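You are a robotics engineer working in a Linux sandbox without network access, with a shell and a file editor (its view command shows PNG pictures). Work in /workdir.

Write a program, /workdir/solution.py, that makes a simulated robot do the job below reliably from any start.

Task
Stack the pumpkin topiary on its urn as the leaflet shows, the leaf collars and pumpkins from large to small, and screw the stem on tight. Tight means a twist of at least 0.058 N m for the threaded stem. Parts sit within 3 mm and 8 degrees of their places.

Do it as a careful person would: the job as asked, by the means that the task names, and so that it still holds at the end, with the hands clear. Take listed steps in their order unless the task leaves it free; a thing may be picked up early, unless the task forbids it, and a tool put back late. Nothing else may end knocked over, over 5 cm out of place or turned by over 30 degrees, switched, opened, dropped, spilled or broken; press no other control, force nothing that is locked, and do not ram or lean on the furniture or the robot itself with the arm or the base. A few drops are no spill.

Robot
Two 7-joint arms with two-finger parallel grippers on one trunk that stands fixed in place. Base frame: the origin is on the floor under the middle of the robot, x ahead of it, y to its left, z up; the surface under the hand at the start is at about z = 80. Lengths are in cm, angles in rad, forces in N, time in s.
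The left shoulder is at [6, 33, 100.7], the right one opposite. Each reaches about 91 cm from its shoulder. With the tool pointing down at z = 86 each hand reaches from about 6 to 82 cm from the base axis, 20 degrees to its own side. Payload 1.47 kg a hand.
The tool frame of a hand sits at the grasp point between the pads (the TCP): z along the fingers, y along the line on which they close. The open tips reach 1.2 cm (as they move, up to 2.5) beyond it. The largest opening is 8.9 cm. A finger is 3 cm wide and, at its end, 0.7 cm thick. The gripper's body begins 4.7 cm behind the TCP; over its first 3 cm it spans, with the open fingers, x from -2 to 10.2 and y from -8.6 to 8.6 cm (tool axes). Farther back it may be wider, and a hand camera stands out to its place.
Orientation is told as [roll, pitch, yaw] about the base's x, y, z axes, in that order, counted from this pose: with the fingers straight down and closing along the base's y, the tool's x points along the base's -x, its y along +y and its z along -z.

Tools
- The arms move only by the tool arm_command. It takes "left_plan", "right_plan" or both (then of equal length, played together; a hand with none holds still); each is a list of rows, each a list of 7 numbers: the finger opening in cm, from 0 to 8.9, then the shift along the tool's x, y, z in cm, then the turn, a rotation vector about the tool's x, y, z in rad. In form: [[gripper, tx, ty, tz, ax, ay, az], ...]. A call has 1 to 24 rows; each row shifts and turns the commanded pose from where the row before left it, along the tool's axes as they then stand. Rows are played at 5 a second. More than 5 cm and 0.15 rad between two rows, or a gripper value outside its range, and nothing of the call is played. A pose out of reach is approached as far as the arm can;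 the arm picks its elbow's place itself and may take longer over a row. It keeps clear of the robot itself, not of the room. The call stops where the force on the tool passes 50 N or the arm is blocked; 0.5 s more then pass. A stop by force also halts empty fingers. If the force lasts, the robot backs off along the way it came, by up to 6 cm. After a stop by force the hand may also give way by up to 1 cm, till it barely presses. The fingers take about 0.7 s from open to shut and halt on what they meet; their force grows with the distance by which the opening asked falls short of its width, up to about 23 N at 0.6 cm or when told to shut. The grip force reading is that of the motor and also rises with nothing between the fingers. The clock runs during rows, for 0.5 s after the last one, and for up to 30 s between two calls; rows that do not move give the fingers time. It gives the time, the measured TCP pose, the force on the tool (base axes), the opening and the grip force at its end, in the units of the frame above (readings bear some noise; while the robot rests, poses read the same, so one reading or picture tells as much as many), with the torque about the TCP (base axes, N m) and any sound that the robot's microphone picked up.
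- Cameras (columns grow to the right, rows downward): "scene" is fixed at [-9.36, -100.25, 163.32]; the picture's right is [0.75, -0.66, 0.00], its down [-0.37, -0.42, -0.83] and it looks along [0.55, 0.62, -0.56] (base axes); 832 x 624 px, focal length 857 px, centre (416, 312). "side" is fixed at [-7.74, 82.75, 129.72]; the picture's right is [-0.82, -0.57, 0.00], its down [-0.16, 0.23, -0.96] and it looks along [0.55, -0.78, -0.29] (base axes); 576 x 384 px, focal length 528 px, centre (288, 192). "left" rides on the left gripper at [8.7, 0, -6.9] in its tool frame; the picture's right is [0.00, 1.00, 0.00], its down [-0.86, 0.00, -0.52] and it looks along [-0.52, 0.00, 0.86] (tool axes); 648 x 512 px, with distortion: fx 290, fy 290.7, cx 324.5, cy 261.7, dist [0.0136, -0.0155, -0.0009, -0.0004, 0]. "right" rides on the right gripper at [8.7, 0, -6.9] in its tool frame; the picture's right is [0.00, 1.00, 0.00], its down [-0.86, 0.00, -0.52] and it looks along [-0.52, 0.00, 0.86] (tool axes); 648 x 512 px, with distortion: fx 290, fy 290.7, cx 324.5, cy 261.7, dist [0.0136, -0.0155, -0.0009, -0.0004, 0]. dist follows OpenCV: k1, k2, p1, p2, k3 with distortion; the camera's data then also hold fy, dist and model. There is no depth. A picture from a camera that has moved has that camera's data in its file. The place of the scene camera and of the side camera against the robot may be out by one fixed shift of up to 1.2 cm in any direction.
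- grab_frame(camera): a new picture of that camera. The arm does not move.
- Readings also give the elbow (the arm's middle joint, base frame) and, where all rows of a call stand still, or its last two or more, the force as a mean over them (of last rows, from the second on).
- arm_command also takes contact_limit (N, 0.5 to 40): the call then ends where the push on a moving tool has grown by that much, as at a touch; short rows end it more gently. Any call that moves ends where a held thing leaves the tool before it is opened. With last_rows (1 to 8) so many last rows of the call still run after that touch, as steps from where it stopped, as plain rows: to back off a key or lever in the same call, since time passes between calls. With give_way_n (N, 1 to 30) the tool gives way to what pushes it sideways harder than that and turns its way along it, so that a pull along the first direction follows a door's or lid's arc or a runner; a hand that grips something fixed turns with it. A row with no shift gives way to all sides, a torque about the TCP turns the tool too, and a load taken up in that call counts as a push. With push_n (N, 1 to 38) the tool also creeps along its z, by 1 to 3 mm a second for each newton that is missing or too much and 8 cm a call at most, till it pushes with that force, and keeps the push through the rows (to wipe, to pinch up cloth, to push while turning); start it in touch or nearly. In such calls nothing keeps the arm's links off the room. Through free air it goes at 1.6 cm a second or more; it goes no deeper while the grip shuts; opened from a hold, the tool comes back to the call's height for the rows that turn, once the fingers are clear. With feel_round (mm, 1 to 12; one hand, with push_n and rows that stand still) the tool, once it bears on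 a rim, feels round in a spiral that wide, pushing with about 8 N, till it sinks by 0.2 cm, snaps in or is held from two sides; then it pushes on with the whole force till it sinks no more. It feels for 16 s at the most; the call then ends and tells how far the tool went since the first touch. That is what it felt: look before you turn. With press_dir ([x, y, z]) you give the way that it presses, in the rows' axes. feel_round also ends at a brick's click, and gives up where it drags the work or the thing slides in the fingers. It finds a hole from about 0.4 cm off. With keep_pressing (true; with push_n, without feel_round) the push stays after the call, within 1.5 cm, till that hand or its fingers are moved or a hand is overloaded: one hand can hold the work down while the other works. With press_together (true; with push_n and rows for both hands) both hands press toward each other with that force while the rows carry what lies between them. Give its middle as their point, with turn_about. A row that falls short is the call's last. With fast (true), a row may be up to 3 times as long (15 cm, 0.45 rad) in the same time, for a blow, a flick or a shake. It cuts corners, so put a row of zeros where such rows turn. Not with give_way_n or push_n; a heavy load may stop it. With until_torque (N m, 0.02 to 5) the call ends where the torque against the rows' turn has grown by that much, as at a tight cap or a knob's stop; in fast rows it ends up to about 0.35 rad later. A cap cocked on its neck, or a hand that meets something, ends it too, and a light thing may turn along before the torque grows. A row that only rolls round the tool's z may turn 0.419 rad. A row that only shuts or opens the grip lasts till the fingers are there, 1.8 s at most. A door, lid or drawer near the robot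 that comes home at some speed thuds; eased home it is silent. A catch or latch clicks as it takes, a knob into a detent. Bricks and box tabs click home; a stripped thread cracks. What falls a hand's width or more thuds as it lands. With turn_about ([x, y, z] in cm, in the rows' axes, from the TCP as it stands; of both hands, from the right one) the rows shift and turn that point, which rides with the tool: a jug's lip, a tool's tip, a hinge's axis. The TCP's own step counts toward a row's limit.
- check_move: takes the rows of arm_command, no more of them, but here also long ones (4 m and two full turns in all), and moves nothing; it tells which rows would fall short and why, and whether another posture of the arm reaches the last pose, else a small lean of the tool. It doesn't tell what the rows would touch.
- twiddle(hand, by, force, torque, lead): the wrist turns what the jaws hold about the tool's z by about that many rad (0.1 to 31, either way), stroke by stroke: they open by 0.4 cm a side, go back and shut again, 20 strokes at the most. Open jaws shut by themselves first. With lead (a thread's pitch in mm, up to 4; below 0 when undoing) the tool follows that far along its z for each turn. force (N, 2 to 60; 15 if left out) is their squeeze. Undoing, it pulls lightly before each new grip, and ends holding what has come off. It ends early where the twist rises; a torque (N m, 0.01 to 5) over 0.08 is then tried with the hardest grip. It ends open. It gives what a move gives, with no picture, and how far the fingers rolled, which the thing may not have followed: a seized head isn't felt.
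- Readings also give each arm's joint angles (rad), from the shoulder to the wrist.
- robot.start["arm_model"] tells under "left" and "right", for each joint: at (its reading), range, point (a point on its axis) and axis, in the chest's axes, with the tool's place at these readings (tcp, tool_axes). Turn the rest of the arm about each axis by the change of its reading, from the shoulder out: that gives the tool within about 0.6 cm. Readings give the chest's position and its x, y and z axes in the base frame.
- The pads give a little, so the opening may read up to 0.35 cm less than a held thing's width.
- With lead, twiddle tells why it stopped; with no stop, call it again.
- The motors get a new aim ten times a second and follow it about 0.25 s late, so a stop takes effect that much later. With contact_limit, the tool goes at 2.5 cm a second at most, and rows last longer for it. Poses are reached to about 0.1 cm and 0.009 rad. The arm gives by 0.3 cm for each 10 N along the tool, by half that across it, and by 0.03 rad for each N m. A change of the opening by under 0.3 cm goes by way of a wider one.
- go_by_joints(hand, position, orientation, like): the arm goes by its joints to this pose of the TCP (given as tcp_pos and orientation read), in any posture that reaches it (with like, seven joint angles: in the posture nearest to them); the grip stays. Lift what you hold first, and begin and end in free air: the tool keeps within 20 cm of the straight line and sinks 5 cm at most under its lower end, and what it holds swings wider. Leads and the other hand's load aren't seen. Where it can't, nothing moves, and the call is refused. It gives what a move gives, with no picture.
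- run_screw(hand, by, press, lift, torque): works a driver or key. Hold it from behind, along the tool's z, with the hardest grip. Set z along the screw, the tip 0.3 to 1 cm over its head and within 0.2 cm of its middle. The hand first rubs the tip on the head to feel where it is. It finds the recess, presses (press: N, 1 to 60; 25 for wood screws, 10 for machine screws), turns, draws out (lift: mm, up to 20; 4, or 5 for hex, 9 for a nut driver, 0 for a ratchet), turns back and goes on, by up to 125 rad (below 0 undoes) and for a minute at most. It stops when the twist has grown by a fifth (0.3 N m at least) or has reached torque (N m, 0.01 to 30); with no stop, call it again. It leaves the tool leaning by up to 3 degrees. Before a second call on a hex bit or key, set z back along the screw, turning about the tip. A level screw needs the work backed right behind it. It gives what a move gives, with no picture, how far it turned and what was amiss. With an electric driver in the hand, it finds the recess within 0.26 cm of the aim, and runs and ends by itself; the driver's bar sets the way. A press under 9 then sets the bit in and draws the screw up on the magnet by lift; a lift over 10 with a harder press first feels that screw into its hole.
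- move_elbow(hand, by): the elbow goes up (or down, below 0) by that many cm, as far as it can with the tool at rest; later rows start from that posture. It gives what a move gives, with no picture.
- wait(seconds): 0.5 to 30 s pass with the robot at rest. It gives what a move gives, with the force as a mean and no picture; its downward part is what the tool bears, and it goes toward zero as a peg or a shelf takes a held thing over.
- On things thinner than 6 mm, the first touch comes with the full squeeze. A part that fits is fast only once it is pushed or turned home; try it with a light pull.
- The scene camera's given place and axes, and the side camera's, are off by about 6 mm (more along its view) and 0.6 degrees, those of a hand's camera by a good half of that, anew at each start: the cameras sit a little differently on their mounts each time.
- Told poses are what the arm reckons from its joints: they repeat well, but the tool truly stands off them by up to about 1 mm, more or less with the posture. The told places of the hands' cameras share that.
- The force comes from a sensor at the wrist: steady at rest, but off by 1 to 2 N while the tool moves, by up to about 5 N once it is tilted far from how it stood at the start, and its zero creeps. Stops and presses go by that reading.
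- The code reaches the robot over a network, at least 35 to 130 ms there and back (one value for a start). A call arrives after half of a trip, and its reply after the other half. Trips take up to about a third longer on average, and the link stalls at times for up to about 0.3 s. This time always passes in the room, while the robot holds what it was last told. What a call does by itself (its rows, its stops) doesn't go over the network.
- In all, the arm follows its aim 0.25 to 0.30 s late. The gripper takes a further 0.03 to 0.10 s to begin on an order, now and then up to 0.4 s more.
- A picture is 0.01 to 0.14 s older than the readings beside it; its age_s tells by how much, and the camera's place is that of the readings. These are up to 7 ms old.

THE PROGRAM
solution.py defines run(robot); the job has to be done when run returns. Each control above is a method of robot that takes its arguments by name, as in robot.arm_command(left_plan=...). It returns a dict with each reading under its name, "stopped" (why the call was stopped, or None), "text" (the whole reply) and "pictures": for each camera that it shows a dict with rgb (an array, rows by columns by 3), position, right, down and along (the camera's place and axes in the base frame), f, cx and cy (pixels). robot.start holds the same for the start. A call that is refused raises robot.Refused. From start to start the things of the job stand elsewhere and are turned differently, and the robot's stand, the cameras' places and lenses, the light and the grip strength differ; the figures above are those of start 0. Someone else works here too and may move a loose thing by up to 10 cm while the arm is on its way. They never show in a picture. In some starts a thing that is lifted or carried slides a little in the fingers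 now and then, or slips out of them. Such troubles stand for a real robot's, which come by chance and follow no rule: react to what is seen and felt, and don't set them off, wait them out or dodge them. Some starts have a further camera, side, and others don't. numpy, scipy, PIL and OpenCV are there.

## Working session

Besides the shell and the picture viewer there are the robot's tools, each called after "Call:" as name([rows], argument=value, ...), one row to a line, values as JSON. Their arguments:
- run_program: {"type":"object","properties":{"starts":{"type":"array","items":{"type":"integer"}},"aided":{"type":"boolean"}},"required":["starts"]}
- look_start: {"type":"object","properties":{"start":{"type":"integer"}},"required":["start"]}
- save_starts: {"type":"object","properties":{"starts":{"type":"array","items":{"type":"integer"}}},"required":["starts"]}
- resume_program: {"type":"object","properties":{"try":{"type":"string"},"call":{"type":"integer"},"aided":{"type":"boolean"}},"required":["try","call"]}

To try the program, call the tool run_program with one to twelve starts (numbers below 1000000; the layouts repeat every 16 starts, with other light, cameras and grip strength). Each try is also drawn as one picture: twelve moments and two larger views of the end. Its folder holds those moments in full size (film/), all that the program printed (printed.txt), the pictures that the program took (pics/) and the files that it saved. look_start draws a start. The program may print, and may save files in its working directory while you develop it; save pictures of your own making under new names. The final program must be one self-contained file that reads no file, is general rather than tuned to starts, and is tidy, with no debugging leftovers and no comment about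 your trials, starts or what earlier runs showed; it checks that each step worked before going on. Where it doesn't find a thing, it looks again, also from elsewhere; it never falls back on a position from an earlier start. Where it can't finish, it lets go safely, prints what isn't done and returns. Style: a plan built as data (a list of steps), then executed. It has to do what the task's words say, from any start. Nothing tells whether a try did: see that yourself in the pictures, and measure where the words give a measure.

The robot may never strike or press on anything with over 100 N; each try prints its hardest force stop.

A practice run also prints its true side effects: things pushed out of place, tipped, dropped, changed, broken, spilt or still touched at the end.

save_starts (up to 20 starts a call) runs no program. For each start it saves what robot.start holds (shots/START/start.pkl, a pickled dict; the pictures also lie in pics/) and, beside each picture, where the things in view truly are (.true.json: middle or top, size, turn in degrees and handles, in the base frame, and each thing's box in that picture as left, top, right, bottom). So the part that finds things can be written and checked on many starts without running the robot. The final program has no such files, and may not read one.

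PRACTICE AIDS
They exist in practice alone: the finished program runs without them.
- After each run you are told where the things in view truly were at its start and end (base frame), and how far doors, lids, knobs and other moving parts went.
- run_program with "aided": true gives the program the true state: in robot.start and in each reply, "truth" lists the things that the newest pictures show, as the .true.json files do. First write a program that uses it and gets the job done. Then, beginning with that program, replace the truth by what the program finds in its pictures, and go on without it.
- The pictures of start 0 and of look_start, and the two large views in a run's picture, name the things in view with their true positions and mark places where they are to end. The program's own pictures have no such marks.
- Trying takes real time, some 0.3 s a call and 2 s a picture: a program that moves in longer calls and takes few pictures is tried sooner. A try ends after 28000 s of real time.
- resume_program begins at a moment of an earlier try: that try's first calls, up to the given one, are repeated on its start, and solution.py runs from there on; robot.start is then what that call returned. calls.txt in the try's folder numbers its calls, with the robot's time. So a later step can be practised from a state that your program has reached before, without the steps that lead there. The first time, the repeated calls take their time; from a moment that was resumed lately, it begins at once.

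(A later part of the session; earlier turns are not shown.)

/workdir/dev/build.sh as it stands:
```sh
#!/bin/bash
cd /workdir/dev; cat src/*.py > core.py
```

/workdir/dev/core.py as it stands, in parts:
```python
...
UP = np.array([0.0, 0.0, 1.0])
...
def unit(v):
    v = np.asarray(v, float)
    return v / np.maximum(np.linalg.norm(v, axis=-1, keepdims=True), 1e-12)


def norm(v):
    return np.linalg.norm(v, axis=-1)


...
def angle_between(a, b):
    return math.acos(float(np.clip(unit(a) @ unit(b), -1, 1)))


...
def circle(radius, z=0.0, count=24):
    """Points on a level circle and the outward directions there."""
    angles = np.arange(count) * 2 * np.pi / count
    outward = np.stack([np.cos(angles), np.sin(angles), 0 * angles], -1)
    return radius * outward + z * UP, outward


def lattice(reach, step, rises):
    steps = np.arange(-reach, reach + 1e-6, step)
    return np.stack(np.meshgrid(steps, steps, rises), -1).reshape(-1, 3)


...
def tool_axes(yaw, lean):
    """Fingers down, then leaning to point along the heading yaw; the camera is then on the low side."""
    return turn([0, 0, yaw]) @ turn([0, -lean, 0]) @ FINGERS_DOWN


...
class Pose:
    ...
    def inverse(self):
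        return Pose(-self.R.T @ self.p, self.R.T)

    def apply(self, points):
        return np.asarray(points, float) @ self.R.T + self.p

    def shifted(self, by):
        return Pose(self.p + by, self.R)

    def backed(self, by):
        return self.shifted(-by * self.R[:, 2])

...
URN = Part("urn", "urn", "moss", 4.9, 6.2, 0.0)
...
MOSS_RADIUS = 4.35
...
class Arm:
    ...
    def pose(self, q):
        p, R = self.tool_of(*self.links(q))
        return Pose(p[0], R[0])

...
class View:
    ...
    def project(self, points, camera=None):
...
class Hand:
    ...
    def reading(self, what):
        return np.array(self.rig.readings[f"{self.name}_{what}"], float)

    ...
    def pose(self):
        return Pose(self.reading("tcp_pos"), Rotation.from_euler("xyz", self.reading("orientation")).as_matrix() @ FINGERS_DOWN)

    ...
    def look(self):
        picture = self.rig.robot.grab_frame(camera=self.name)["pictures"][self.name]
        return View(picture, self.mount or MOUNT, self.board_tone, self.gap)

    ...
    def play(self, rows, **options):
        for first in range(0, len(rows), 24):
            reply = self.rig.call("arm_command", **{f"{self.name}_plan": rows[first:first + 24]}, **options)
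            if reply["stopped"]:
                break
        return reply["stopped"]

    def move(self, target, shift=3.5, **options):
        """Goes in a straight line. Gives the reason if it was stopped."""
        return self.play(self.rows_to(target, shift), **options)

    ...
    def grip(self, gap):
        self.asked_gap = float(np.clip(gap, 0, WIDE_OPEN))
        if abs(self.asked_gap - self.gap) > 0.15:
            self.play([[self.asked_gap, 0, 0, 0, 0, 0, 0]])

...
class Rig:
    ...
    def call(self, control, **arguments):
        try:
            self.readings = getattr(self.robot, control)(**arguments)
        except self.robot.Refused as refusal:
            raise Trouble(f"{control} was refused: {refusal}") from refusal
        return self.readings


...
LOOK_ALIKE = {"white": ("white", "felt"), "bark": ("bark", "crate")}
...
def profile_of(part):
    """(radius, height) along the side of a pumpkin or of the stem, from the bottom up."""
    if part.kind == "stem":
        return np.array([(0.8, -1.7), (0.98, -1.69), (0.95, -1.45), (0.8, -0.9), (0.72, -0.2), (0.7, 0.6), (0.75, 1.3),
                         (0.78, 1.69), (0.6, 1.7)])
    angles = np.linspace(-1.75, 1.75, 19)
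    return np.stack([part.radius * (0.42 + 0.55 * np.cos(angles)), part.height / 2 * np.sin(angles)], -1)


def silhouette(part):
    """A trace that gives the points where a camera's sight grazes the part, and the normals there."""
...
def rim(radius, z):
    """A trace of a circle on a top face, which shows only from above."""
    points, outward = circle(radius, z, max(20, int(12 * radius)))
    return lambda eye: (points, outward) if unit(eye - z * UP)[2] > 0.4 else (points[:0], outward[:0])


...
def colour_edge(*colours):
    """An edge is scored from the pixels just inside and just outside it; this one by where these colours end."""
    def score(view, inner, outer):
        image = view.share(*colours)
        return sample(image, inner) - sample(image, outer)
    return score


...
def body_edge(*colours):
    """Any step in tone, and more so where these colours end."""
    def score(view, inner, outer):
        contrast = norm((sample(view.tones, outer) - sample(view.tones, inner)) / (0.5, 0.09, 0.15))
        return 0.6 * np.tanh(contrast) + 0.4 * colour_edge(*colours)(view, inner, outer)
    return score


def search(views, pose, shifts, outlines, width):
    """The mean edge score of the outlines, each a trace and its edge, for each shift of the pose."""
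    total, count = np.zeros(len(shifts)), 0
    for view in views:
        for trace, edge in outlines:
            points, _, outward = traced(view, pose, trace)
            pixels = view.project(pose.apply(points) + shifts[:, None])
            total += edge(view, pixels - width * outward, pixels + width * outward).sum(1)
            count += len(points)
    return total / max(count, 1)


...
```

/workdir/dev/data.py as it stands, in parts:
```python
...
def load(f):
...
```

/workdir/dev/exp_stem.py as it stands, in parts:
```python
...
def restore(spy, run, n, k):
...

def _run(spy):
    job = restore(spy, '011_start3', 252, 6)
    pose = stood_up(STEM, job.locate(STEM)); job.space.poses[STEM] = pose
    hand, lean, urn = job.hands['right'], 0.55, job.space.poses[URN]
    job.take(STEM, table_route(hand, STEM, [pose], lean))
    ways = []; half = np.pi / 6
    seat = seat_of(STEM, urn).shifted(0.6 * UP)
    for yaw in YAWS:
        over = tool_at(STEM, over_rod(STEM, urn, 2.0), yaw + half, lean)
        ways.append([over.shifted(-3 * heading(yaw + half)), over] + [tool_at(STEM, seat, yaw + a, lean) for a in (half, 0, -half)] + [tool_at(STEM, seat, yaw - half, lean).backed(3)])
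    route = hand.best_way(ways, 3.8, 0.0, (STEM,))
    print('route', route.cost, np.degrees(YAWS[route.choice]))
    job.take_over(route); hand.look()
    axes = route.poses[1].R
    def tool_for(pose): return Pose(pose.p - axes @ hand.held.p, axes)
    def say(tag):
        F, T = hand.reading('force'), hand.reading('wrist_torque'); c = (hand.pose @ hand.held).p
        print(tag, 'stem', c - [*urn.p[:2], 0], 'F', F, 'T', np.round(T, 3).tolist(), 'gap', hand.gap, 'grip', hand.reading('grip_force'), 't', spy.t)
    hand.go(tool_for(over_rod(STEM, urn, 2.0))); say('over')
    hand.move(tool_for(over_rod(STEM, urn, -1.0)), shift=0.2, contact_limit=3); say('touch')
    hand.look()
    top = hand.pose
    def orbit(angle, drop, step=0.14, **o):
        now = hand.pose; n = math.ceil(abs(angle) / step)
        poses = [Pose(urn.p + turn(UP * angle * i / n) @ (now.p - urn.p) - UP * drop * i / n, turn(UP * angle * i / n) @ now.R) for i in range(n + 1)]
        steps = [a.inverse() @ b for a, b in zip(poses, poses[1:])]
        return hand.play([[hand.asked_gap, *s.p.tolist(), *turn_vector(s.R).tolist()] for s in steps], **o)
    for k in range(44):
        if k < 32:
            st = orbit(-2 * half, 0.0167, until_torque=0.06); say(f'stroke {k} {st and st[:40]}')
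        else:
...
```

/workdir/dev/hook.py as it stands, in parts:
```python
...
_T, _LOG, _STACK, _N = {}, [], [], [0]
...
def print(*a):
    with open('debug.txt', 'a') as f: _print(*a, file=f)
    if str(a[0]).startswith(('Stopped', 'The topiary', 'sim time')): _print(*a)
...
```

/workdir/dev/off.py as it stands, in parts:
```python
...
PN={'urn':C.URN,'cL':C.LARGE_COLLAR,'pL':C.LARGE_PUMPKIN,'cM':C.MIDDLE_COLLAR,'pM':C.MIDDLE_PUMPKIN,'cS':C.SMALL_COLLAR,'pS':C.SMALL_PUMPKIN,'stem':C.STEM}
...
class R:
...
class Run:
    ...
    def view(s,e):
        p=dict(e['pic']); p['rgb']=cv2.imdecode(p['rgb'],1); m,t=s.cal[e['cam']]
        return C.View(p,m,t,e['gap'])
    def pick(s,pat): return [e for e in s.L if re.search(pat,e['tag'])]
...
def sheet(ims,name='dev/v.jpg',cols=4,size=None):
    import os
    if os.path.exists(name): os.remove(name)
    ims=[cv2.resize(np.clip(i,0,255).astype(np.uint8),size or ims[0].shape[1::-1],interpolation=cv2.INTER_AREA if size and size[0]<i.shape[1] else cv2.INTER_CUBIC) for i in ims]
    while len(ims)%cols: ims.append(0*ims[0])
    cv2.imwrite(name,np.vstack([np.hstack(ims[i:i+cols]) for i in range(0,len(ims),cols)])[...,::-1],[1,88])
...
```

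```bash
cd /workdir
python3 - <<'E'
import sys; sys.path.insert(0,'dev')
from off import *
c=[]
for run in ('010_start1','011_start0','011_start3','011_start4','011_start5','011_start6','011_start2'):
    r=Run(run)
    for e in r.L:
        if 'urn' not in e['T']: continue
        u=np.array([*e['T']['urn']['centre'][:2],84.]); p=np.array(e['pic']['position']); d=u-p
        el=np.degrees(np.arcsin(-d[2]/np.linalg.norm(d))); off=np.degrees(C.angle_between(d,e['pic']['along']))
        if off<33 and el<50 and np.linalg.norm(d)<32: c.append((el,run,e['n'],np.linalg.norm(d)))
c.sort(); print(c[:10])
ims=[]
prof=np.array([(3.2,-6),(3.3,-5.3),(2.9,-4.9),(3.7,-3),(4.3,-1.6),(4.85,-1.0),(4.9,-.2),(4.6,0.1)])
for el,run,n,_ in c[:6]:
    r=Run(run); e=[e for e in r.L if e['n']==n][0]; v=r.view(e); u=np.array([*e['T']['urn']['centre'][:2],86.])
    px=v.project(u-3*C.UP); K=3; o=px-95
    im=cv2.warpAffine(v.rgb*1.4,np.array([[K,0,-K*o[0]],[0,K,-K*o[1]]]),(570,570),flags=cv2.INTER_CUBIC)
    side=C.unit(np.cross(u-v.camera.p,C.UP))
    for z in range(-6,1):
        for rr in (2,3,4,5):
            for s in(-1,1):
                q=(v.project(u+z*C.UP+s*rr*side)-o)*K; cv2.circle(im,(int(q[0]),int(q[1])),2,(255,0,0) if rr%2 else (0,0,255),-1)
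    ims.append(im)
sheet(ims,cols=3)
E
```

```text
[(np.float64(9.078976994960378), '011_start0', 108, np.float64(31.559784536653613)), (np.float64(9.82104133891426), '011_start2', 81, np.float64(29.840881354276384)), (np.float64(10.816388632047898), '011_start3', 84, np.float64(26.96333065479857)), (np.float64(11.212446793907668), '011_start2', 161, np.float64(30.496671949575088)), (np.float64(11.684950243979685), '011_start6', 109, np.float64(24.63831568918622)), (np.float64(15.701145144653326), '011_start3', 115, np.float64(24.721039622151814)), (np.float64(20.262327882794825), '011_start3', 231, np.float64(29.077245399108904)), (np.float64(25.57914114383956), '011_start5', 219, np.float64(29.64627801259375)), (np.float64(25.608592838481577), '011_start5', 175, np.float64(29.637616300910572)), (np.float64(25.788263387666277), '011_start5', 190, np.float64(29.743935516336766))]
```

View /workdir/dev/v.jpg

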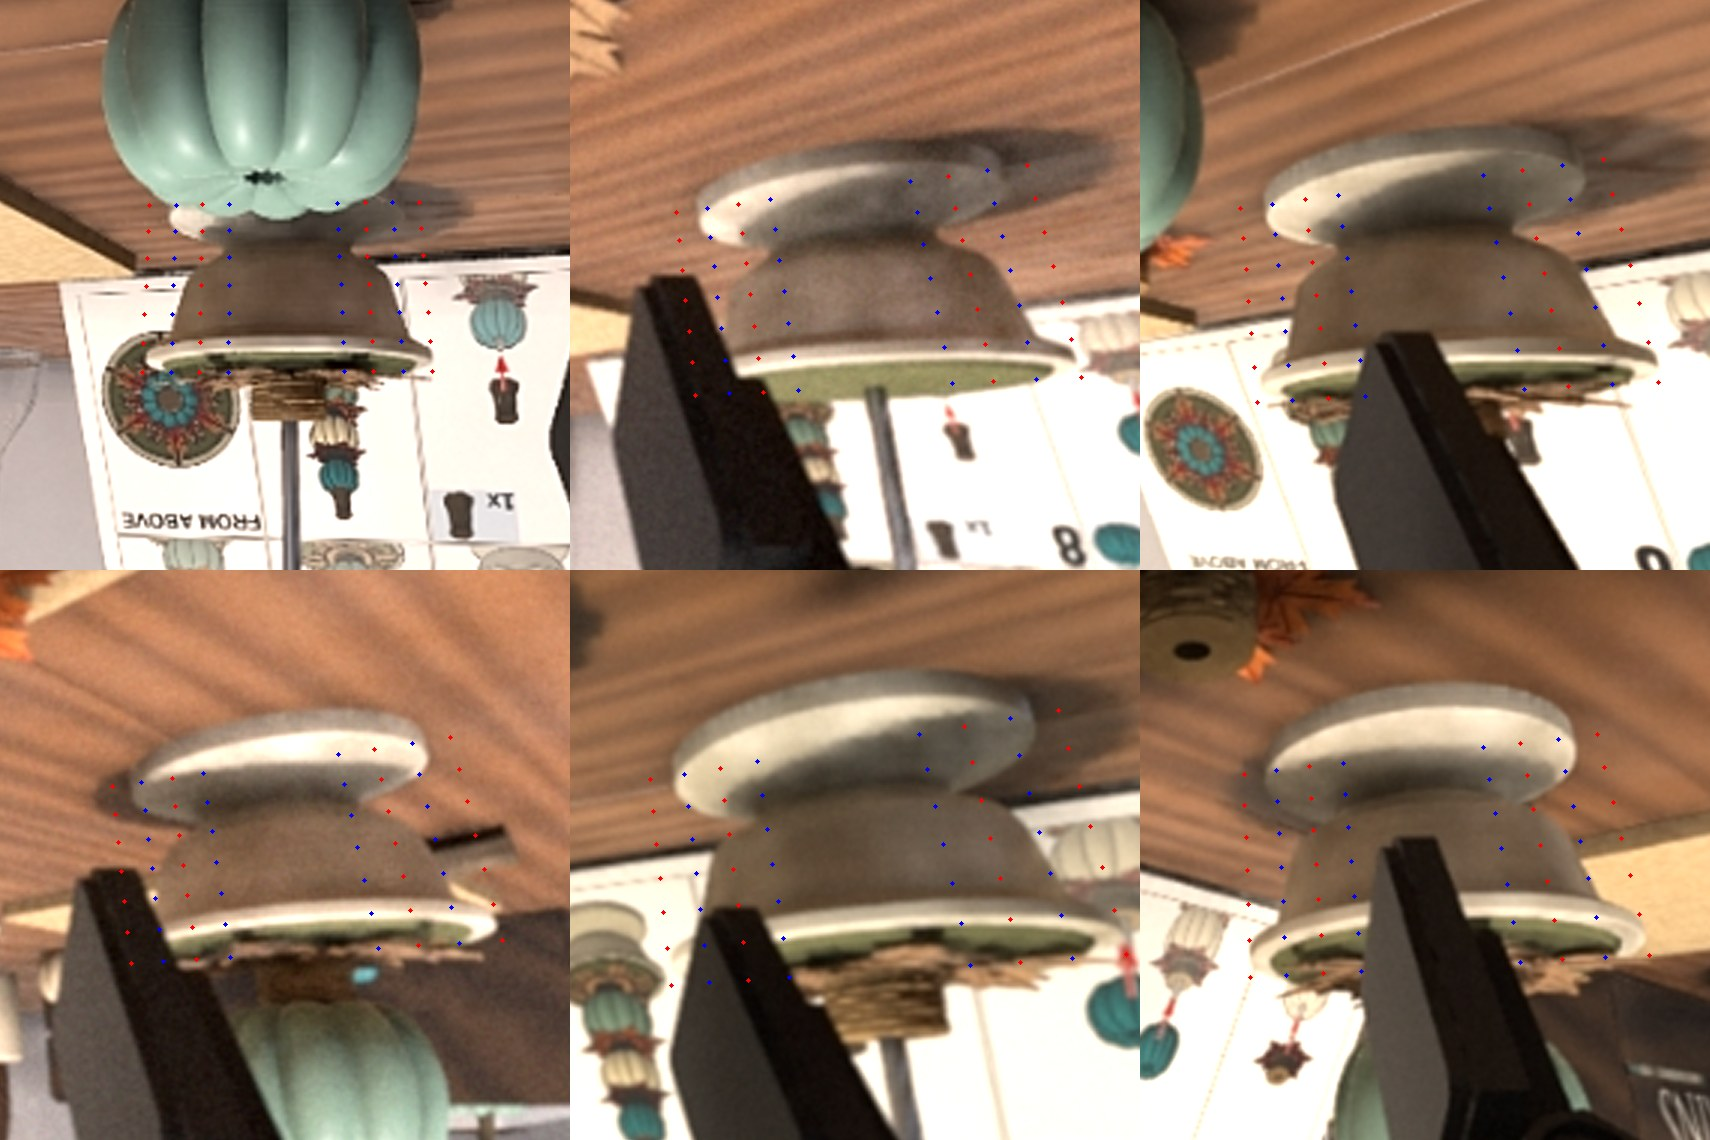

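```bash
cd /workdir && python3 - <<'E'
p='dev/src/70_fit.py'; s=open(p).read()
s=s.replace('''    """(radius, height) along the side of a pumpkin or of the stem, from the bottom up."""
''','''    """(radius, height) along the side of a pumpkin, the stem or a collar's hub, from the bottom up."""
    if part.kind == "collar":
        return np.array([(1.3, -0.3), (1.3, 0.0), (1.3, 0.3), (1.3, 0.6), (1.27, 0.78), (1.0, 0.8)])
''')
s=s.replace('''def search(views''','''def outlines_of(part):
    """What a thing shows from most sides, as pairs of a trace and its edge."""
    if part.kind == "urn":
        return [(rim(MOSS_RADIUS, 0), colour_edge("moss")), (rim(4.88, -0.2), body_edge("white", "paper", "felt"))]
    colour = "twine" if part.kind == "collar" else part.colour
    return [(silhouette(part), body_edge(*LOOK_ALIKE.get(colour, (colour,))))]


def search(views''')
open(p,'w').write(s)
E
dev/build.sh; cat > dev/t_check.py <<'E'
import sys; sys.path.insert(0,'dev')
from off import *
from core import *
import glob,os
res={}
for run in sys.argv[1:]:
    r=Run(run)
    for e in r.pick('thread|take'):
        v=r.view(e); poses={k:Pose(*x) for k,x in e['poses'].items()}
        def chk(key,part,pose,shifts,w):
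            sc=search([v],pose,shifts,outlines_of(part),w); k=sc.argmax(); near=norm(shifts)<0.36; far=norm(shifts)>1.0
            res.setdefault(key,[]).append(f'{sc[near].max():.2f}/{sc[far].max():.2f}')
            return shifts[k]
        if 'thread' in e['tag']:
            chk('urn',URN,poses['urn'],lattice(4,.25,[0]),2)
            part=PN[e['part']]; pose=v.tool@Pose(*e['held'])
            sh=chk('held '+e['part'],part,pose,lattice(1.5,.1,[0])[:,[0,2,1]]@v.tool.R.T,2.5)
            t=np.array(e['T'][e['part']]['centre'])
            res.setdefault('err '+e['part'],[]).append(str(np.round((pose.p+sh-t)@Pose(0,tool_axes(np.arctan2(*v.tool.R[[1,0],1])-np.pi/2,0)).R,1)[[0,2]]))
        else:
            n=e['tag'].split()[-1]; pose=poses[n]; t=np.array(e['T'][n]['centre'])
            chk(('take ' if norm(t-pose.p)<1 else 'gone ')+n,PN[n],pose,lattice(4,.25,[0]),3)
for k in sorted(res): print(k,' '.join(res[k][:14]))
E
python3 dev/t_check.py 010_start1 011_start0 011_start2 011_start3 011_start4 011_start5 011_start6
```

```text
err cL [-1.8  0.4] [ 0.9 -0. ] [-1.7  0.3] [-0.4  0.2] [-1.7  0.3] [-1.7  0.3] [-2.   0.4]
err cM [-1.   0.2] [-0.6  0.1] [-1.9  0.3] [-1.3  1. ] [-1.6  0.4] [-1.8  0.4] [-0.2  0.2]
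err cS [-1.2  0.6] [ 1.6 -0.6] [-1.8  0.4] [-0.8  0.5]
err pL [ 0.2 -0. ] [0.2 0. ] [0.4 0.1] [ 0.2 -0.1] [0.1 0.1] [0.3 0.1] [0.2 0.1]
err pM [ 0.6 -0. ] [0.4 0.1] [ 0.3 -0. ] [0.2 0.1]
err pS [0.1 0.1] [-0.  0.] [-0.1  0.1] [-0.1  0.1]
err stem [0.1 0.1]
gone pM 0.15/0.28
held cL 0.70/0.73 0.73/0.73 0.75/0.77 0.80/0.79 0.71/0.72 0.71/0.73 0.75/0.77
held cM 0.83/0.84 0.68/0.67 0.74/0.76 0.69/0.71 0.72/0.72 0.80/0.81 0.76/0.76
held cS 0.85/0.86 0.75/0.75 0.68/0.71 0.68/0.68
held pL 0.74/0.48 0.67/0.46 0.58/0.42 0.68/0.49 0.64/0.51 0.76/0.49 0.79/0.58
held pM 0.57/0.51 0.65/0.56 0.63/0.54 0.74/0.64
held pS 0.93/0.72 0.87/0.69 0.86/0.69 0.85/0.66
held stem 0.91/0.70
take cL 0.84/0.47 0.81/0.39 0.79/0.47 0.78/0.42 0.86/0.43 0.73/0.42 0.84/0.48 0.80/0.45 0.82/0.38 0.80/0.46
take cM 0.86/0.49 0.89/0.60 0.86/0.49 0.87/0.48 0.89/0.50 0.83/0.56 0.81/0.49 0.87/0.49 0.81/0.49
take cS 0.90/0.54 0.87/0.52 0.87/0.50 0.86/0.52 0.93/0.55
take pL 0.95/0.55 0.93/0.60 0.81/0.35 0.80/0.55 0.90/0.61 0.87/0.66 0.92/0.54 0.87/0.63
take pM 0.78/0.48 0.61/0.35 0.70/0.36 0.66/0.35 0.76/0.39 0.71/0.40 0.71/0.40 0.70/0.40 0.71/0.40 0.71/0.40 0.70/0.42 0.70/0.38 0.70/0.42 0.67/0.44
take pS 0.97/0.55 0.96/0.46 0.89/0.47 0.94/0.49
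take stem 0.72/0.41 0.66/0.33 0.64/0.45 0.81/0.43 0.69/0.36 0.83/0.40 0.79/0.39 0.64/0.45 0.69/0.42 0.60/0.43 0.71/0.44 0.70/0.44 0.78/0.44 0.77/0.46
urn 0.76/0.25 0.57/0.23 0.49/0.26 0.47/0.26 0.46/0.28 0.45/0.29 0.54/0.23 0.78/0.25 0.63/0.26 0.47/0.26 0.48/0.30 0.48/0.23 0.53/0.24 0.75/0.29
```

```bash
cd /workdir && tail -7 runs/014_start3/calls.txt; python3 - <<'E'
s=open('dev/exp_stem.py').read()
head=s[:s.index('def _run(spy):')]
open('dev/exp_stem2.py','w').write(head+'''
def _run(spy):
    job = restore(spy, '011_start3', 252, 6)
    hand, urn = job.hands['right'], job.space.poses[URN]
    def say(tag):
        F, T = hand.reading('force'), hand.reading('wrist_torque')
        print(tag, 'F', F, 'Tz', T[2], 'gap', hand.gap, 'yaw %.1f' % np.degrees(hand.reading('orientation')[2]))
    def orbit(angle, step=0.14, **o):
        now = hand.pose; n = math.ceil(abs(angle) / step); up = now.R.T @ UP
        about = now.inverse().apply([*urn.p[:2], 104.6])
        return hand.play([[hand.asked_gap, 0, 0, 0, *(up * angle / n).tolist()]] * n, turn_about=about.tolist(), **o)
    hand.asked_gap = 2.8; orbit(np.pi / 3); top = hand.pose
    for k in range(5):
        say('open'); hand.grip(0); say('shut')
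        st = orbit(-np.pi / 3, 0.1, until_torque=0.14); say(f'stroke {st and st[:45]}')
        if st:
            for i in range(4): orbit(-0.04); say('  nudge')
            job.call('wait', seconds=1); say('wait')
        hand.grip(2.8); say('open'); hand.look()
        if st: break
        hand.move(top)
    hand.move(hand.pose.backed(3))
''')
E
cat dev/core.py dev/hook.py dev/exp_stem2.py > solution.py; python3 -c "import solution"
```

```text
498 737.8 s arm_command
499 740.1 s arm_command
500 741.4 s arm_command
501 742.4 s arm_command
502 742.5 s grab_frame
503 743.5 s arm_command
504 743.6 s grab_frame
```

Call:
resume_program(try="runs/014_start3", call=501, aided=true)

```text
start 3: the program ran to its end; ended at 769 s after 26 calls; force stops 0; side effects: none; picture: runs/015_start3/film.png
truly, at the start (base frame, cm): topiary urn middle [70.2, -13.7, 91.5], turned 180.0 degrees; leaf collar middle [75.2, -42.2, 81.7], turned 111.0 degrees; large topiary pumpkin middle [56.0, -15.0, 82.2], turned -37.0 degrees; leaf collar middle [68.7, -24.1, 80.8], turned -81.0 degrees; middle-sized topiary pumpkin middle [48.6, 4.1, 81.9], turned 161.0 degrees; leaf collar middle [58.4, -51.1, 81.7], turned -168.0 degrees; small topiary pumpkin middle [57.0, -25.2, 81.6], turned -130.0 degrees; threaded stem middle [65.1, -36.1, 82.6], turned -19.0 degrees; topiary pumpkin board middle [66.5, 6.6, 80.4], turned -95.0 degrees; fabric maple leaf middle [61.5, -61.3, 80.0], its own corners [[65.6, -59.9, 80.0], [57.8, -58.9, 80.0], [56.9, -63.3, 80.0], [65.4, -64.4, 80.0]], 100% lying open; mini pumpkin middle [61.7, 28.0, 83.6], turned 118.0 degrees; fabric maple leaf middle [60.9, -80.8, 80.0], its own corners [[65.2, -80.9, 80.0], [58.3, -77.2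, 80.0], [55.9, -81.0, 80.0], [63.5, -85.0, 80.0]], 100% lying open
truly, at the end (base frame, cm): topiary urn middle [70.2, -13.5, 91.5], turned 77.0 degrees; leaf collar middle [70.2, -13.4, 86.8], turned 35.0 degrees; large topiary pumpkin middle [70.2, -13.4, 89.8], turned -121.0 degrees; leaf collar middle [70.2, -13.5, 92.8], turned -155.0 degrees; middle-sized topiary pumpkin middle [70.2, -13.5, 95.5], turned 148.0 degrees; leaf collar middle [70.2, -13.5, 98.2], turned 70.0 degrees; small topiary pumpkin middle [70.2, -13.5, 100.6], turned 80.0 degrees; threaded stem middle [70.2, -13.5, 103.9], turned -96.0 degrees; topiary leaflet middle [92.5, -17.0, 93.3], turned -90.0 degrees; topiary pumpkin board middle [66.5, 6.6, 80.4], turned -95.0 degrees; topiary collar board middle [69.0, -40.5, 80.4], turned -90.0 degrees; lantern door middle [106.1, -3.2, 92.6], turned to 0.0 degrees (shut 0.0, open 120.0)
truly, parts that move: lantern door turns from 0 (shut) to 120 (open) degrees: 0 at the start, 0 to 0 on the way, 0 at the end; middle bench drawer slides from 0 (shut) to 360 (open) mm: 0 at the start, 0 to 0 on the way, 0 at the end
sim time 769.3 calls 26 pics 4 cpu 4
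```

```bash
cd /workdir && cut -c1-120 runs/015_start3/debug.txt; python3 -c "
import pickle
for e in pickle.load(open('runs/015_start3/log.pkl','rb')): print(e['T']['stem'], e['T']['urn']['turn'] if 'turn' in e['T']['urn'] else '')" | cut -c1-200
```

```text
open F [ 0.3 -1.1 -0.4] Tz 0.0 gap 2.85 yaw 101.0
shut F [ 2.5 -0.5  1.4] Tz -0.03 gap 1.6 yaw 101.1
stroke None F [2.2 1.  0.1] Tz 0.03 gap 1.55 yaw 40.9
open F [ 0.2 -0.3 -0.5] Tz 0.03 gap 2.75 yaw 40.9
open F [-0.2 -0.6 -0.1] Tz -0.02 gap 2.75 yaw 101.0
shut F [ 2.5 -0.7  0.5] Tz -0.05 gap 1.6 yaw 101.2
stroke None F [-2.  -2.   0.8] Tz 0.05 gap 1.6 yaw 41.0
open F [ 0.1 -0.4 -0.4] Tz 0.03 gap 2.8 yaw 40.9
open F [ 0.2 -1.1 -0.4] Tz 0.0 gap 2.8 yaw 101.0
shut F [-2.1 -2.4  1.1] Tz 0.04 gap 1.65 yaw 101.0
stroke None F [-1.5 -2.2  1.6] Tz 0.06 gap 1.6 yaw 40.9
open F [ 0.2 -0.5 -0.5] Tz 0.04 gap 2.8 yaw 40.9
open F [ 0.2 -1.4 -0.6] Tz -0.02 gap 2.8 yaw 101.1
shut F [-0.2 -2.1  2. ] Tz -0.01 gap 1.6 yaw 101.0
    #18  arm_command  stop=stopped in row 6 (right hand): the torque grew by the amount asked; the commanded pose is now
stroke stopped in row 6 (right hand): the torque gre F [0.  0.2 0.7] Tz -0.02 gap 1.55 yaw 72.8
  nudge F [-0.1 -0.5 -0.3] Tz 0.13 gap 1.55 yaw 71.0
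  nudge F [ 0.8 -0.8 -1.1] Tz 0.19 gap 1.55 yaw 68.7
  nudge F [-0.4 -0.7 -1. ] Tz 0.16 gap 1.55 yaw 66.6
  nudge F [-0.5 -0.5 -0.4] Tz 0.17 gap 1.55 yaw 64.1
wait F [-0.3 -0.2 -0.7] Tz 0.1 gap 1.55 yaw 63.9
open F [ 0.2 -0.7 -0.7] Tz 0.03 gap 2.75 yaw 63.9
sim time 769.3 calls 26 pics 4 cpu 4
{'name': 'threaded stem', 'centre': [70.6, -13.4, 103.9], 'size': [2.1, 2.1, 3.4], 'yaw': 32.0, 'tilt': 0, 'foot_top_z': [102.2, 105.6]} 
{'name': 'threaded stem', 'centre': [70.1, -13.7, 103.9], 'size': [2.1, 2.1, 3.4], 'yaw': -26.0, 'tilt': 0, 'foot_top_z': [102.2, 105.6]} 
{'name': 'threaded stem', 'centre': [70.2, -13.8, 103.9], 'size': [2.1, 2.1, 3.4], 'yaw': -82.0, 'tilt': 0, 'foot_top_z': [102.2, 105.6]} 
{'name': 'threaded stem', 'centre': [70.2, -13.5, 103.9], 'size': [2.1, 2.1, 3.4], 'yaw': -96.0, 'tilt': 0, 'foot_top_z': [102.2, 105.6]} 
```

```bash
cd /workdir && python3 -c "
import pickle
for e in pickle.load(open('runs/015_start3/log.pkl','rb')): print(e['T']['stem']['yaw'], e['T']['urn']['yaw'], e['T']['urn']['centre'], e['T']['urn']['tilt'], (e['T']['stem']['yaw']-e['T']['urn']['yaw'])%360)"
python3 - <<'E'
s=open('dev/exp_stem2.py').read()
s=s[:s.index("    for k in range(5):")]+'''    def truth():
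        hand.look(); print('   stem', _T['stem']['yaw'], 'urn', _T['urn']['yaw'], 'rel', (_T['stem']['yaw'] - _T['urn']['yaw']) % 360, _T['stem']['centre'])
    for k in range(4):
        say('open'); hand.grip(0); say('shut'); truth()
        hand.move(top.shifted(-0.3 * UP), shift=0.15); say('pressed')
        for i in range(6):
            orbit(-np.pi / 18, 0.09); say('  step'); truth()
            if hand.reading('wrist_torque')[2] > 0.2: break
        job.call('wait', seconds=1); say('wait')
        hand.grip(2.8); say('open'); truth()
        if i < 5: break
        hand.move(top)
    hand.move(hand.pose.backed(3))
'''
open('dev/exp_stem2.py','w').write(s)
E
cat dev/core.py dev/hook.py dev/exp_stem2.py > solution.py; python3 -c "import solution"
```

```text
32.0 173.0 [70.6, -13.4, 91.5] 0 219.0
-26.0 130.0 [70.1, -13.7, 91.5] 0 204.0
-82.0 82.0 [70.2, -13.8, 91.5] 0 196.0
-96.0 77.0 [70.2, -13.5, 91.5] 0 187.0
```

Call:
resume_program(try="runs/014_start3", call=501, aided=true)

```text
start 3: the program ran to its end; ended at 794 s after 78 calls; force stops 0; side effects: none; picture: runs/016_start3/film.png
truly, at the start (base frame, cm): topiary urn middle [70.2, -13.7, 91.5], turned 180.0 degrees; leaf collar middle [75.2, -42.2, 81.7], turned 111.0 degrees; large topiary pumpkin middle [56.0, -15.0, 82.2], turned -37.0 degrees; leaf collar middle [68.7, -24.1, 80.8], turned -81.0 degrees; middle-sized topiary pumpkin middle [48.6, 4.1, 81.9], turned 161.0 degrees; leaf collar middle [58.4, -51.1, 81.7], turned -168.0 degrees; small topiary pumpkin middle [57.0, -25.2, 81.6], turned -130.0 degrees; threaded stem middle [65.1, -36.1, 82.6], turned -19.0 degrees; topiary pumpkin board middle [66.5, 6.6, 80.4], turned -95.0 degrees; fabric maple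 leaf middle [61.5, -61.3, 80.0], its own corners [[65.6, -59.9, 80.0], [57.8, -58.9, 80.0], [56.9, -63.3, 80.0], [65.4, -64.4, 80.0]], 100% lying open; mini pumpkin middle [61.7, 28.0, 83.6], turned 118.0 degrees; fabric maple leaf middle [60.9, -80.8, 80.0], its own corners [[65.2, -80.9, 80.0], [58.3, -77.2, 80.0], [55.9, -81.0, 80.0], [63.5, -85.0, 80.0]], 100% lying open
truly, at the end (base frame, cm): topiary urn middle [69.8, -13.4, 91.5], turned 67.0 degrees; leaf collar middle [69.9, -13.4, 86.8], turned 25.0 degrees; large topiary pumpkin middle [69.8, -13.4, 89.8], turned -131.0 degrees; leaf collar middle [69.8, -13.5, 92.8], turned -165.0 degrees; middle-sized topiary pumpkin middle [69.8, -13.5, 95.5], turned 138.0 degrees; leaf collar middle [69.8, -13.4, 98.2], turned 60.0 degrees; small topiary pumpkin middle [69.8, -13.4, 100.6], turned 70.0 degrees; threaded stem middle [69.8, -13.4, 103.9], turned -101.0 degrees; topiary leaflet middle [92.5, -17.0, 93.3], turned -90.0 degrees; topiary pumpkin board middle [66.5, 6.6, 80.4], turned -95.0 degrees; topiary collar board middle [69.0, -40.5, 80.4], turned -90.0 degrees; lantern door middle [106.1, -3.2, 92.6], turned to 0.0 degrees (shut 0.0, open 120.0); middle bench drawer middle [50.7, -19.0, 66.9], slid to 0.0 (shut 0.0, open 36.0)
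truly, parts that move: lantern door turns from 0 (shut) to 120 (open) degrees: 0 at the start, 0 to 0 on the way, 0 at the end; middle bench drawer slides from 0 (shut) to 360 (open) mm: 0 at the start, 0 to 0 on the way, 0 at the end
sim time 794.3 calls 78 pics 32 cpu 3
```

```bash
cd /workdir && cut -c1-120 runs/016_start3/debug.txt | awk '/^   stem/{printf " |%s\n",$0; next} {printf "\n%s",$0}' | grep -v '^$'
```

```text
open F [ 0.  -1.  -0.3] Tz -0.02 gap 2.85 yaw 101.1
shut F [ 2.4 -0.5  1.4] Tz -0.03 gap 1.6 yaw 101.1 |   stem 93.0 urn 174.0 rel 279.0 [70.2, -13.4, 104.0]
pressed F [3.6 0.2 8. ] Tz -0.03 gap 1.55 yaw 101.0
  step F [3.8 0.6 7.4] Tz -0.02 gap 1.55 yaw 91.1 |   stem 82.0 urn 174.0 rel 268.0 [70.3, -13.5, 103.9]
  step F [3.3 0.6 6.7] Tz -0.02 gap 1.55 yaw 81.1 |   stem 72.0 urn 174.0 rel 258.0 [70.3, -13.5, 103.9]
  step F [3.4 0.8 6.6] Tz 0.01 gap 1.55 yaw 71.5 |   stem 62.0 urn 174.0 rel 248.0 [70.3, -13.5, 103.9]
  step F [3.1 1.1 4.9] Tz 0.03 gap 1.55 yaw 61.3 |   stem 52.0 urn 174.0 rel 238.0 [70.3, -13.5, 103.9]
  step F [3.  0.9 5.1] Tz 0.03 gap 1.55 yaw 51.4 |   stem 42.0 urn 174.0 rel 228.0 [70.3, -13.5, 103.9]
  step F [3.  1.  5.7] Tz 0.06 gap 1.55 yaw 41.2 |   stem 32.0 urn 173.0 rel 219.0 [70.3, -13.5, 103.9]
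wait F [2.9 0.8 5.2] Tz 0.04 gap 1.55 yaw 41.2
open F [ 0.1 -0.4 -0.5] Tz 0.03 gap 2.75 yaw 41.2 |   stem 31.0 urn 173.0 rel 218.0 [70.5, -13.4, 103.9]
open F [ 1.5 -0.8  0. ] Tz -0.02 gap 2.8 yaw 100.8
shut F [ 3.1 -1.1  2.8] Tz -0.02 gap 1.65 yaw 100.8 |   stem 32.0 urn 173.0 rel 219.0 [70.1, -13.4, 104.0]
pressed F [ 3.3 -2.1  4.4] Tz -0.03 gap 1.65 yaw 101.1
  step F [ 3.2 -2.4  3.7] Tz 0.0 gap 1.6 yaw 91.5 |   stem 24.0 urn 173.0 rel 211.0 [70.3, -13.3, 103.9]
  step F [ 2.1 -3.3  4.1] Tz 0.09 gap 1.6 yaw 81.6 |   stem 15.0 urn 170.0 rel 205.0 [70.3, -13.5, 103.9]
  step F [-1.9 -2.7  4.1] Tz 0.11 gap 1.6 yaw 71.3 |   stem 5.0 urn 164.0 rel 201.0 [70.2, -13.3, 103.9]
  step F [-1.8  1.   3.3] Tz 0.12 gap 1.6 yaw 61.7 |   stem -4.0 urn 155.0 rel 201.0 [70.2, -13.0, 103.9]
  step F [2.6 1.4 3.6] Tz 0.07 gap 1.6 yaw 51.7 |   stem -13.0 urn 147.0 rel 200.0 [70.4, -13.0, 103.9]
  step F [ 2.  -0.4  2.6] Tz 0.06 gap 1.6 yaw 41.8 |   stem -20.0 urn 143.0 rel 197.0 [70.6, -13.2, 103.9]
wait F [ 1.5 -0.2  3.1] Tz 0.03 gap 1.6 yaw 41.7
open F [ 0.2 -0.6 -0.6] Tz 0.04 gap 2.8 yaw 41.6 |   stem -21.0 urn 143.0 rel 196.0 [70.6, -13.2, 103.9]
open F [ 0.2 -1.  -0.4] Tz 0.0 gap 2.8 yaw 100.9
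shut F [ 2.4 -0.7  0.2] Tz -0.04 gap 1.6 yaw 100.9 |   stem -21.0 urn 143.0 rel 196.0 [70.2, -13.2, 103.9]
pressed F [ 3.4 -0.7  3.2] Tz -0.05 gap 1.6 yaw 101.4
  step F [ 1.5 -3.4  3.8] Tz 0.05 gap 1.6 yaw 91.2 |   stem -30.0 urn 134.0 rel 196.0 [70.1, -13.5, 103.9]
  step F [-3.1 -2.2  2.7] Tz 0.1 gap 1.6 yaw 81.2 |   stem -39.0 urn 125.0 rel 196.0 [70.0, -13.2, 103.9]
  step F [-2.1  0.9  2.2] Tz 0.09 gap 1.6 yaw 71.3 |   stem -47.0 urn 117.0 rel 196.0 [70.1, -13.0, 103.9]
  step F [0.5 2.1 2.6] Tz 0.06 gap 1.6 yaw 61.5 |   stem -57.0 urn 108.0 rel 195.0 [70.4, -12.9, 103.9]
  step F [3.  0.  2.5] Tz 0.06 gap 1.6 yaw 51.5 |   stem -66.0 urn 98.0 rel 196.0 [70.6, -13.1, 103.9]
  step F [ 1.6 -2.3  2.2] Tz 0.05 gap 1.6 yaw 41.3 |   stem -74.0 urn 90.0 rel 196.0 [70.5, -13.4, 103.9]
wait F [ 1.  -2.9  2.3] Tz 0.03 gap 1.6 yaw 41.3
open F [ 0.1 -0.6 -0.7] Tz 0.03 gap 2.75 yaw 41.0 |   stem -74.0 urn 90.0 rel 196.0 [70.6, -13.5, 103.9]
open F [ 0.4 -1.1 -0.7] Tz 0.0 gap 2.75 yaw 101.0
shut F [ 2.7 -0.7  0.8] Tz -0.03 gap 1.65 yaw 101.0 |   stem -74.0 urn 90.0 rel 196.0 [70.3, -13.6, 103.9]
pressed F [ 4.  -0.1  8.5] Tz -0.04 gap 1.65 yaw 101.5
  step F [ 2.8 -3.1  6.5] Tz 0.04 gap 1.65 yaw 91.5 |   stem -83.0 urn 82.0 rel 195.0 [70.3, -14.0, 103.9]
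  step F [-0.2 -4.4  5.2] Tz 0.09 gap 1.6 yaw 81.6 |   stem -88.0 urn 78.0 rel 194.0 [70.1, -13.9, 103.9]
  step F [-0.1 -4.3  5.2] Tz 0.09 gap 1.6 yaw 71.2 |   stem -89.0 urn 77.0 rel 194.0 [70.1, -14.0, 103.9]
  step F [-2.7 -2.9  6.2] Tz 0.14 gap 1.6 yaw 61.4 |   stem -94.0 urn 73.0 rel 193.0 [69.9, -13.8, 103.9]
  step F [-2.9  0.7  6.3] Tz 0.13 gap 1.6 yaw 51.9 |   stem -100.0 urn 68.0 rel 192.0 [69.9, -13.5, 103.9]
  step F [-3.7 -0.7  6.6] Tz 0.09 gap 1.6 yaw 41.5 |   stem -101.0 urn 67.0 rel 192.0 [70.0, -13.4, 103.9]
wait F [-3.6 -0.6  6.6] Tz 0.05 gap 1.6 yaw 41.4
open F [-0.1 -0.3 -0.8] Tz 0.01 gap 2.8 yaw 41.4 |   stem -101.0 urn 67.0 rel 192.0 [69.8, -13.4, 103.9]
sim time 794.3 calls 78 pics 32 cpu 3
```

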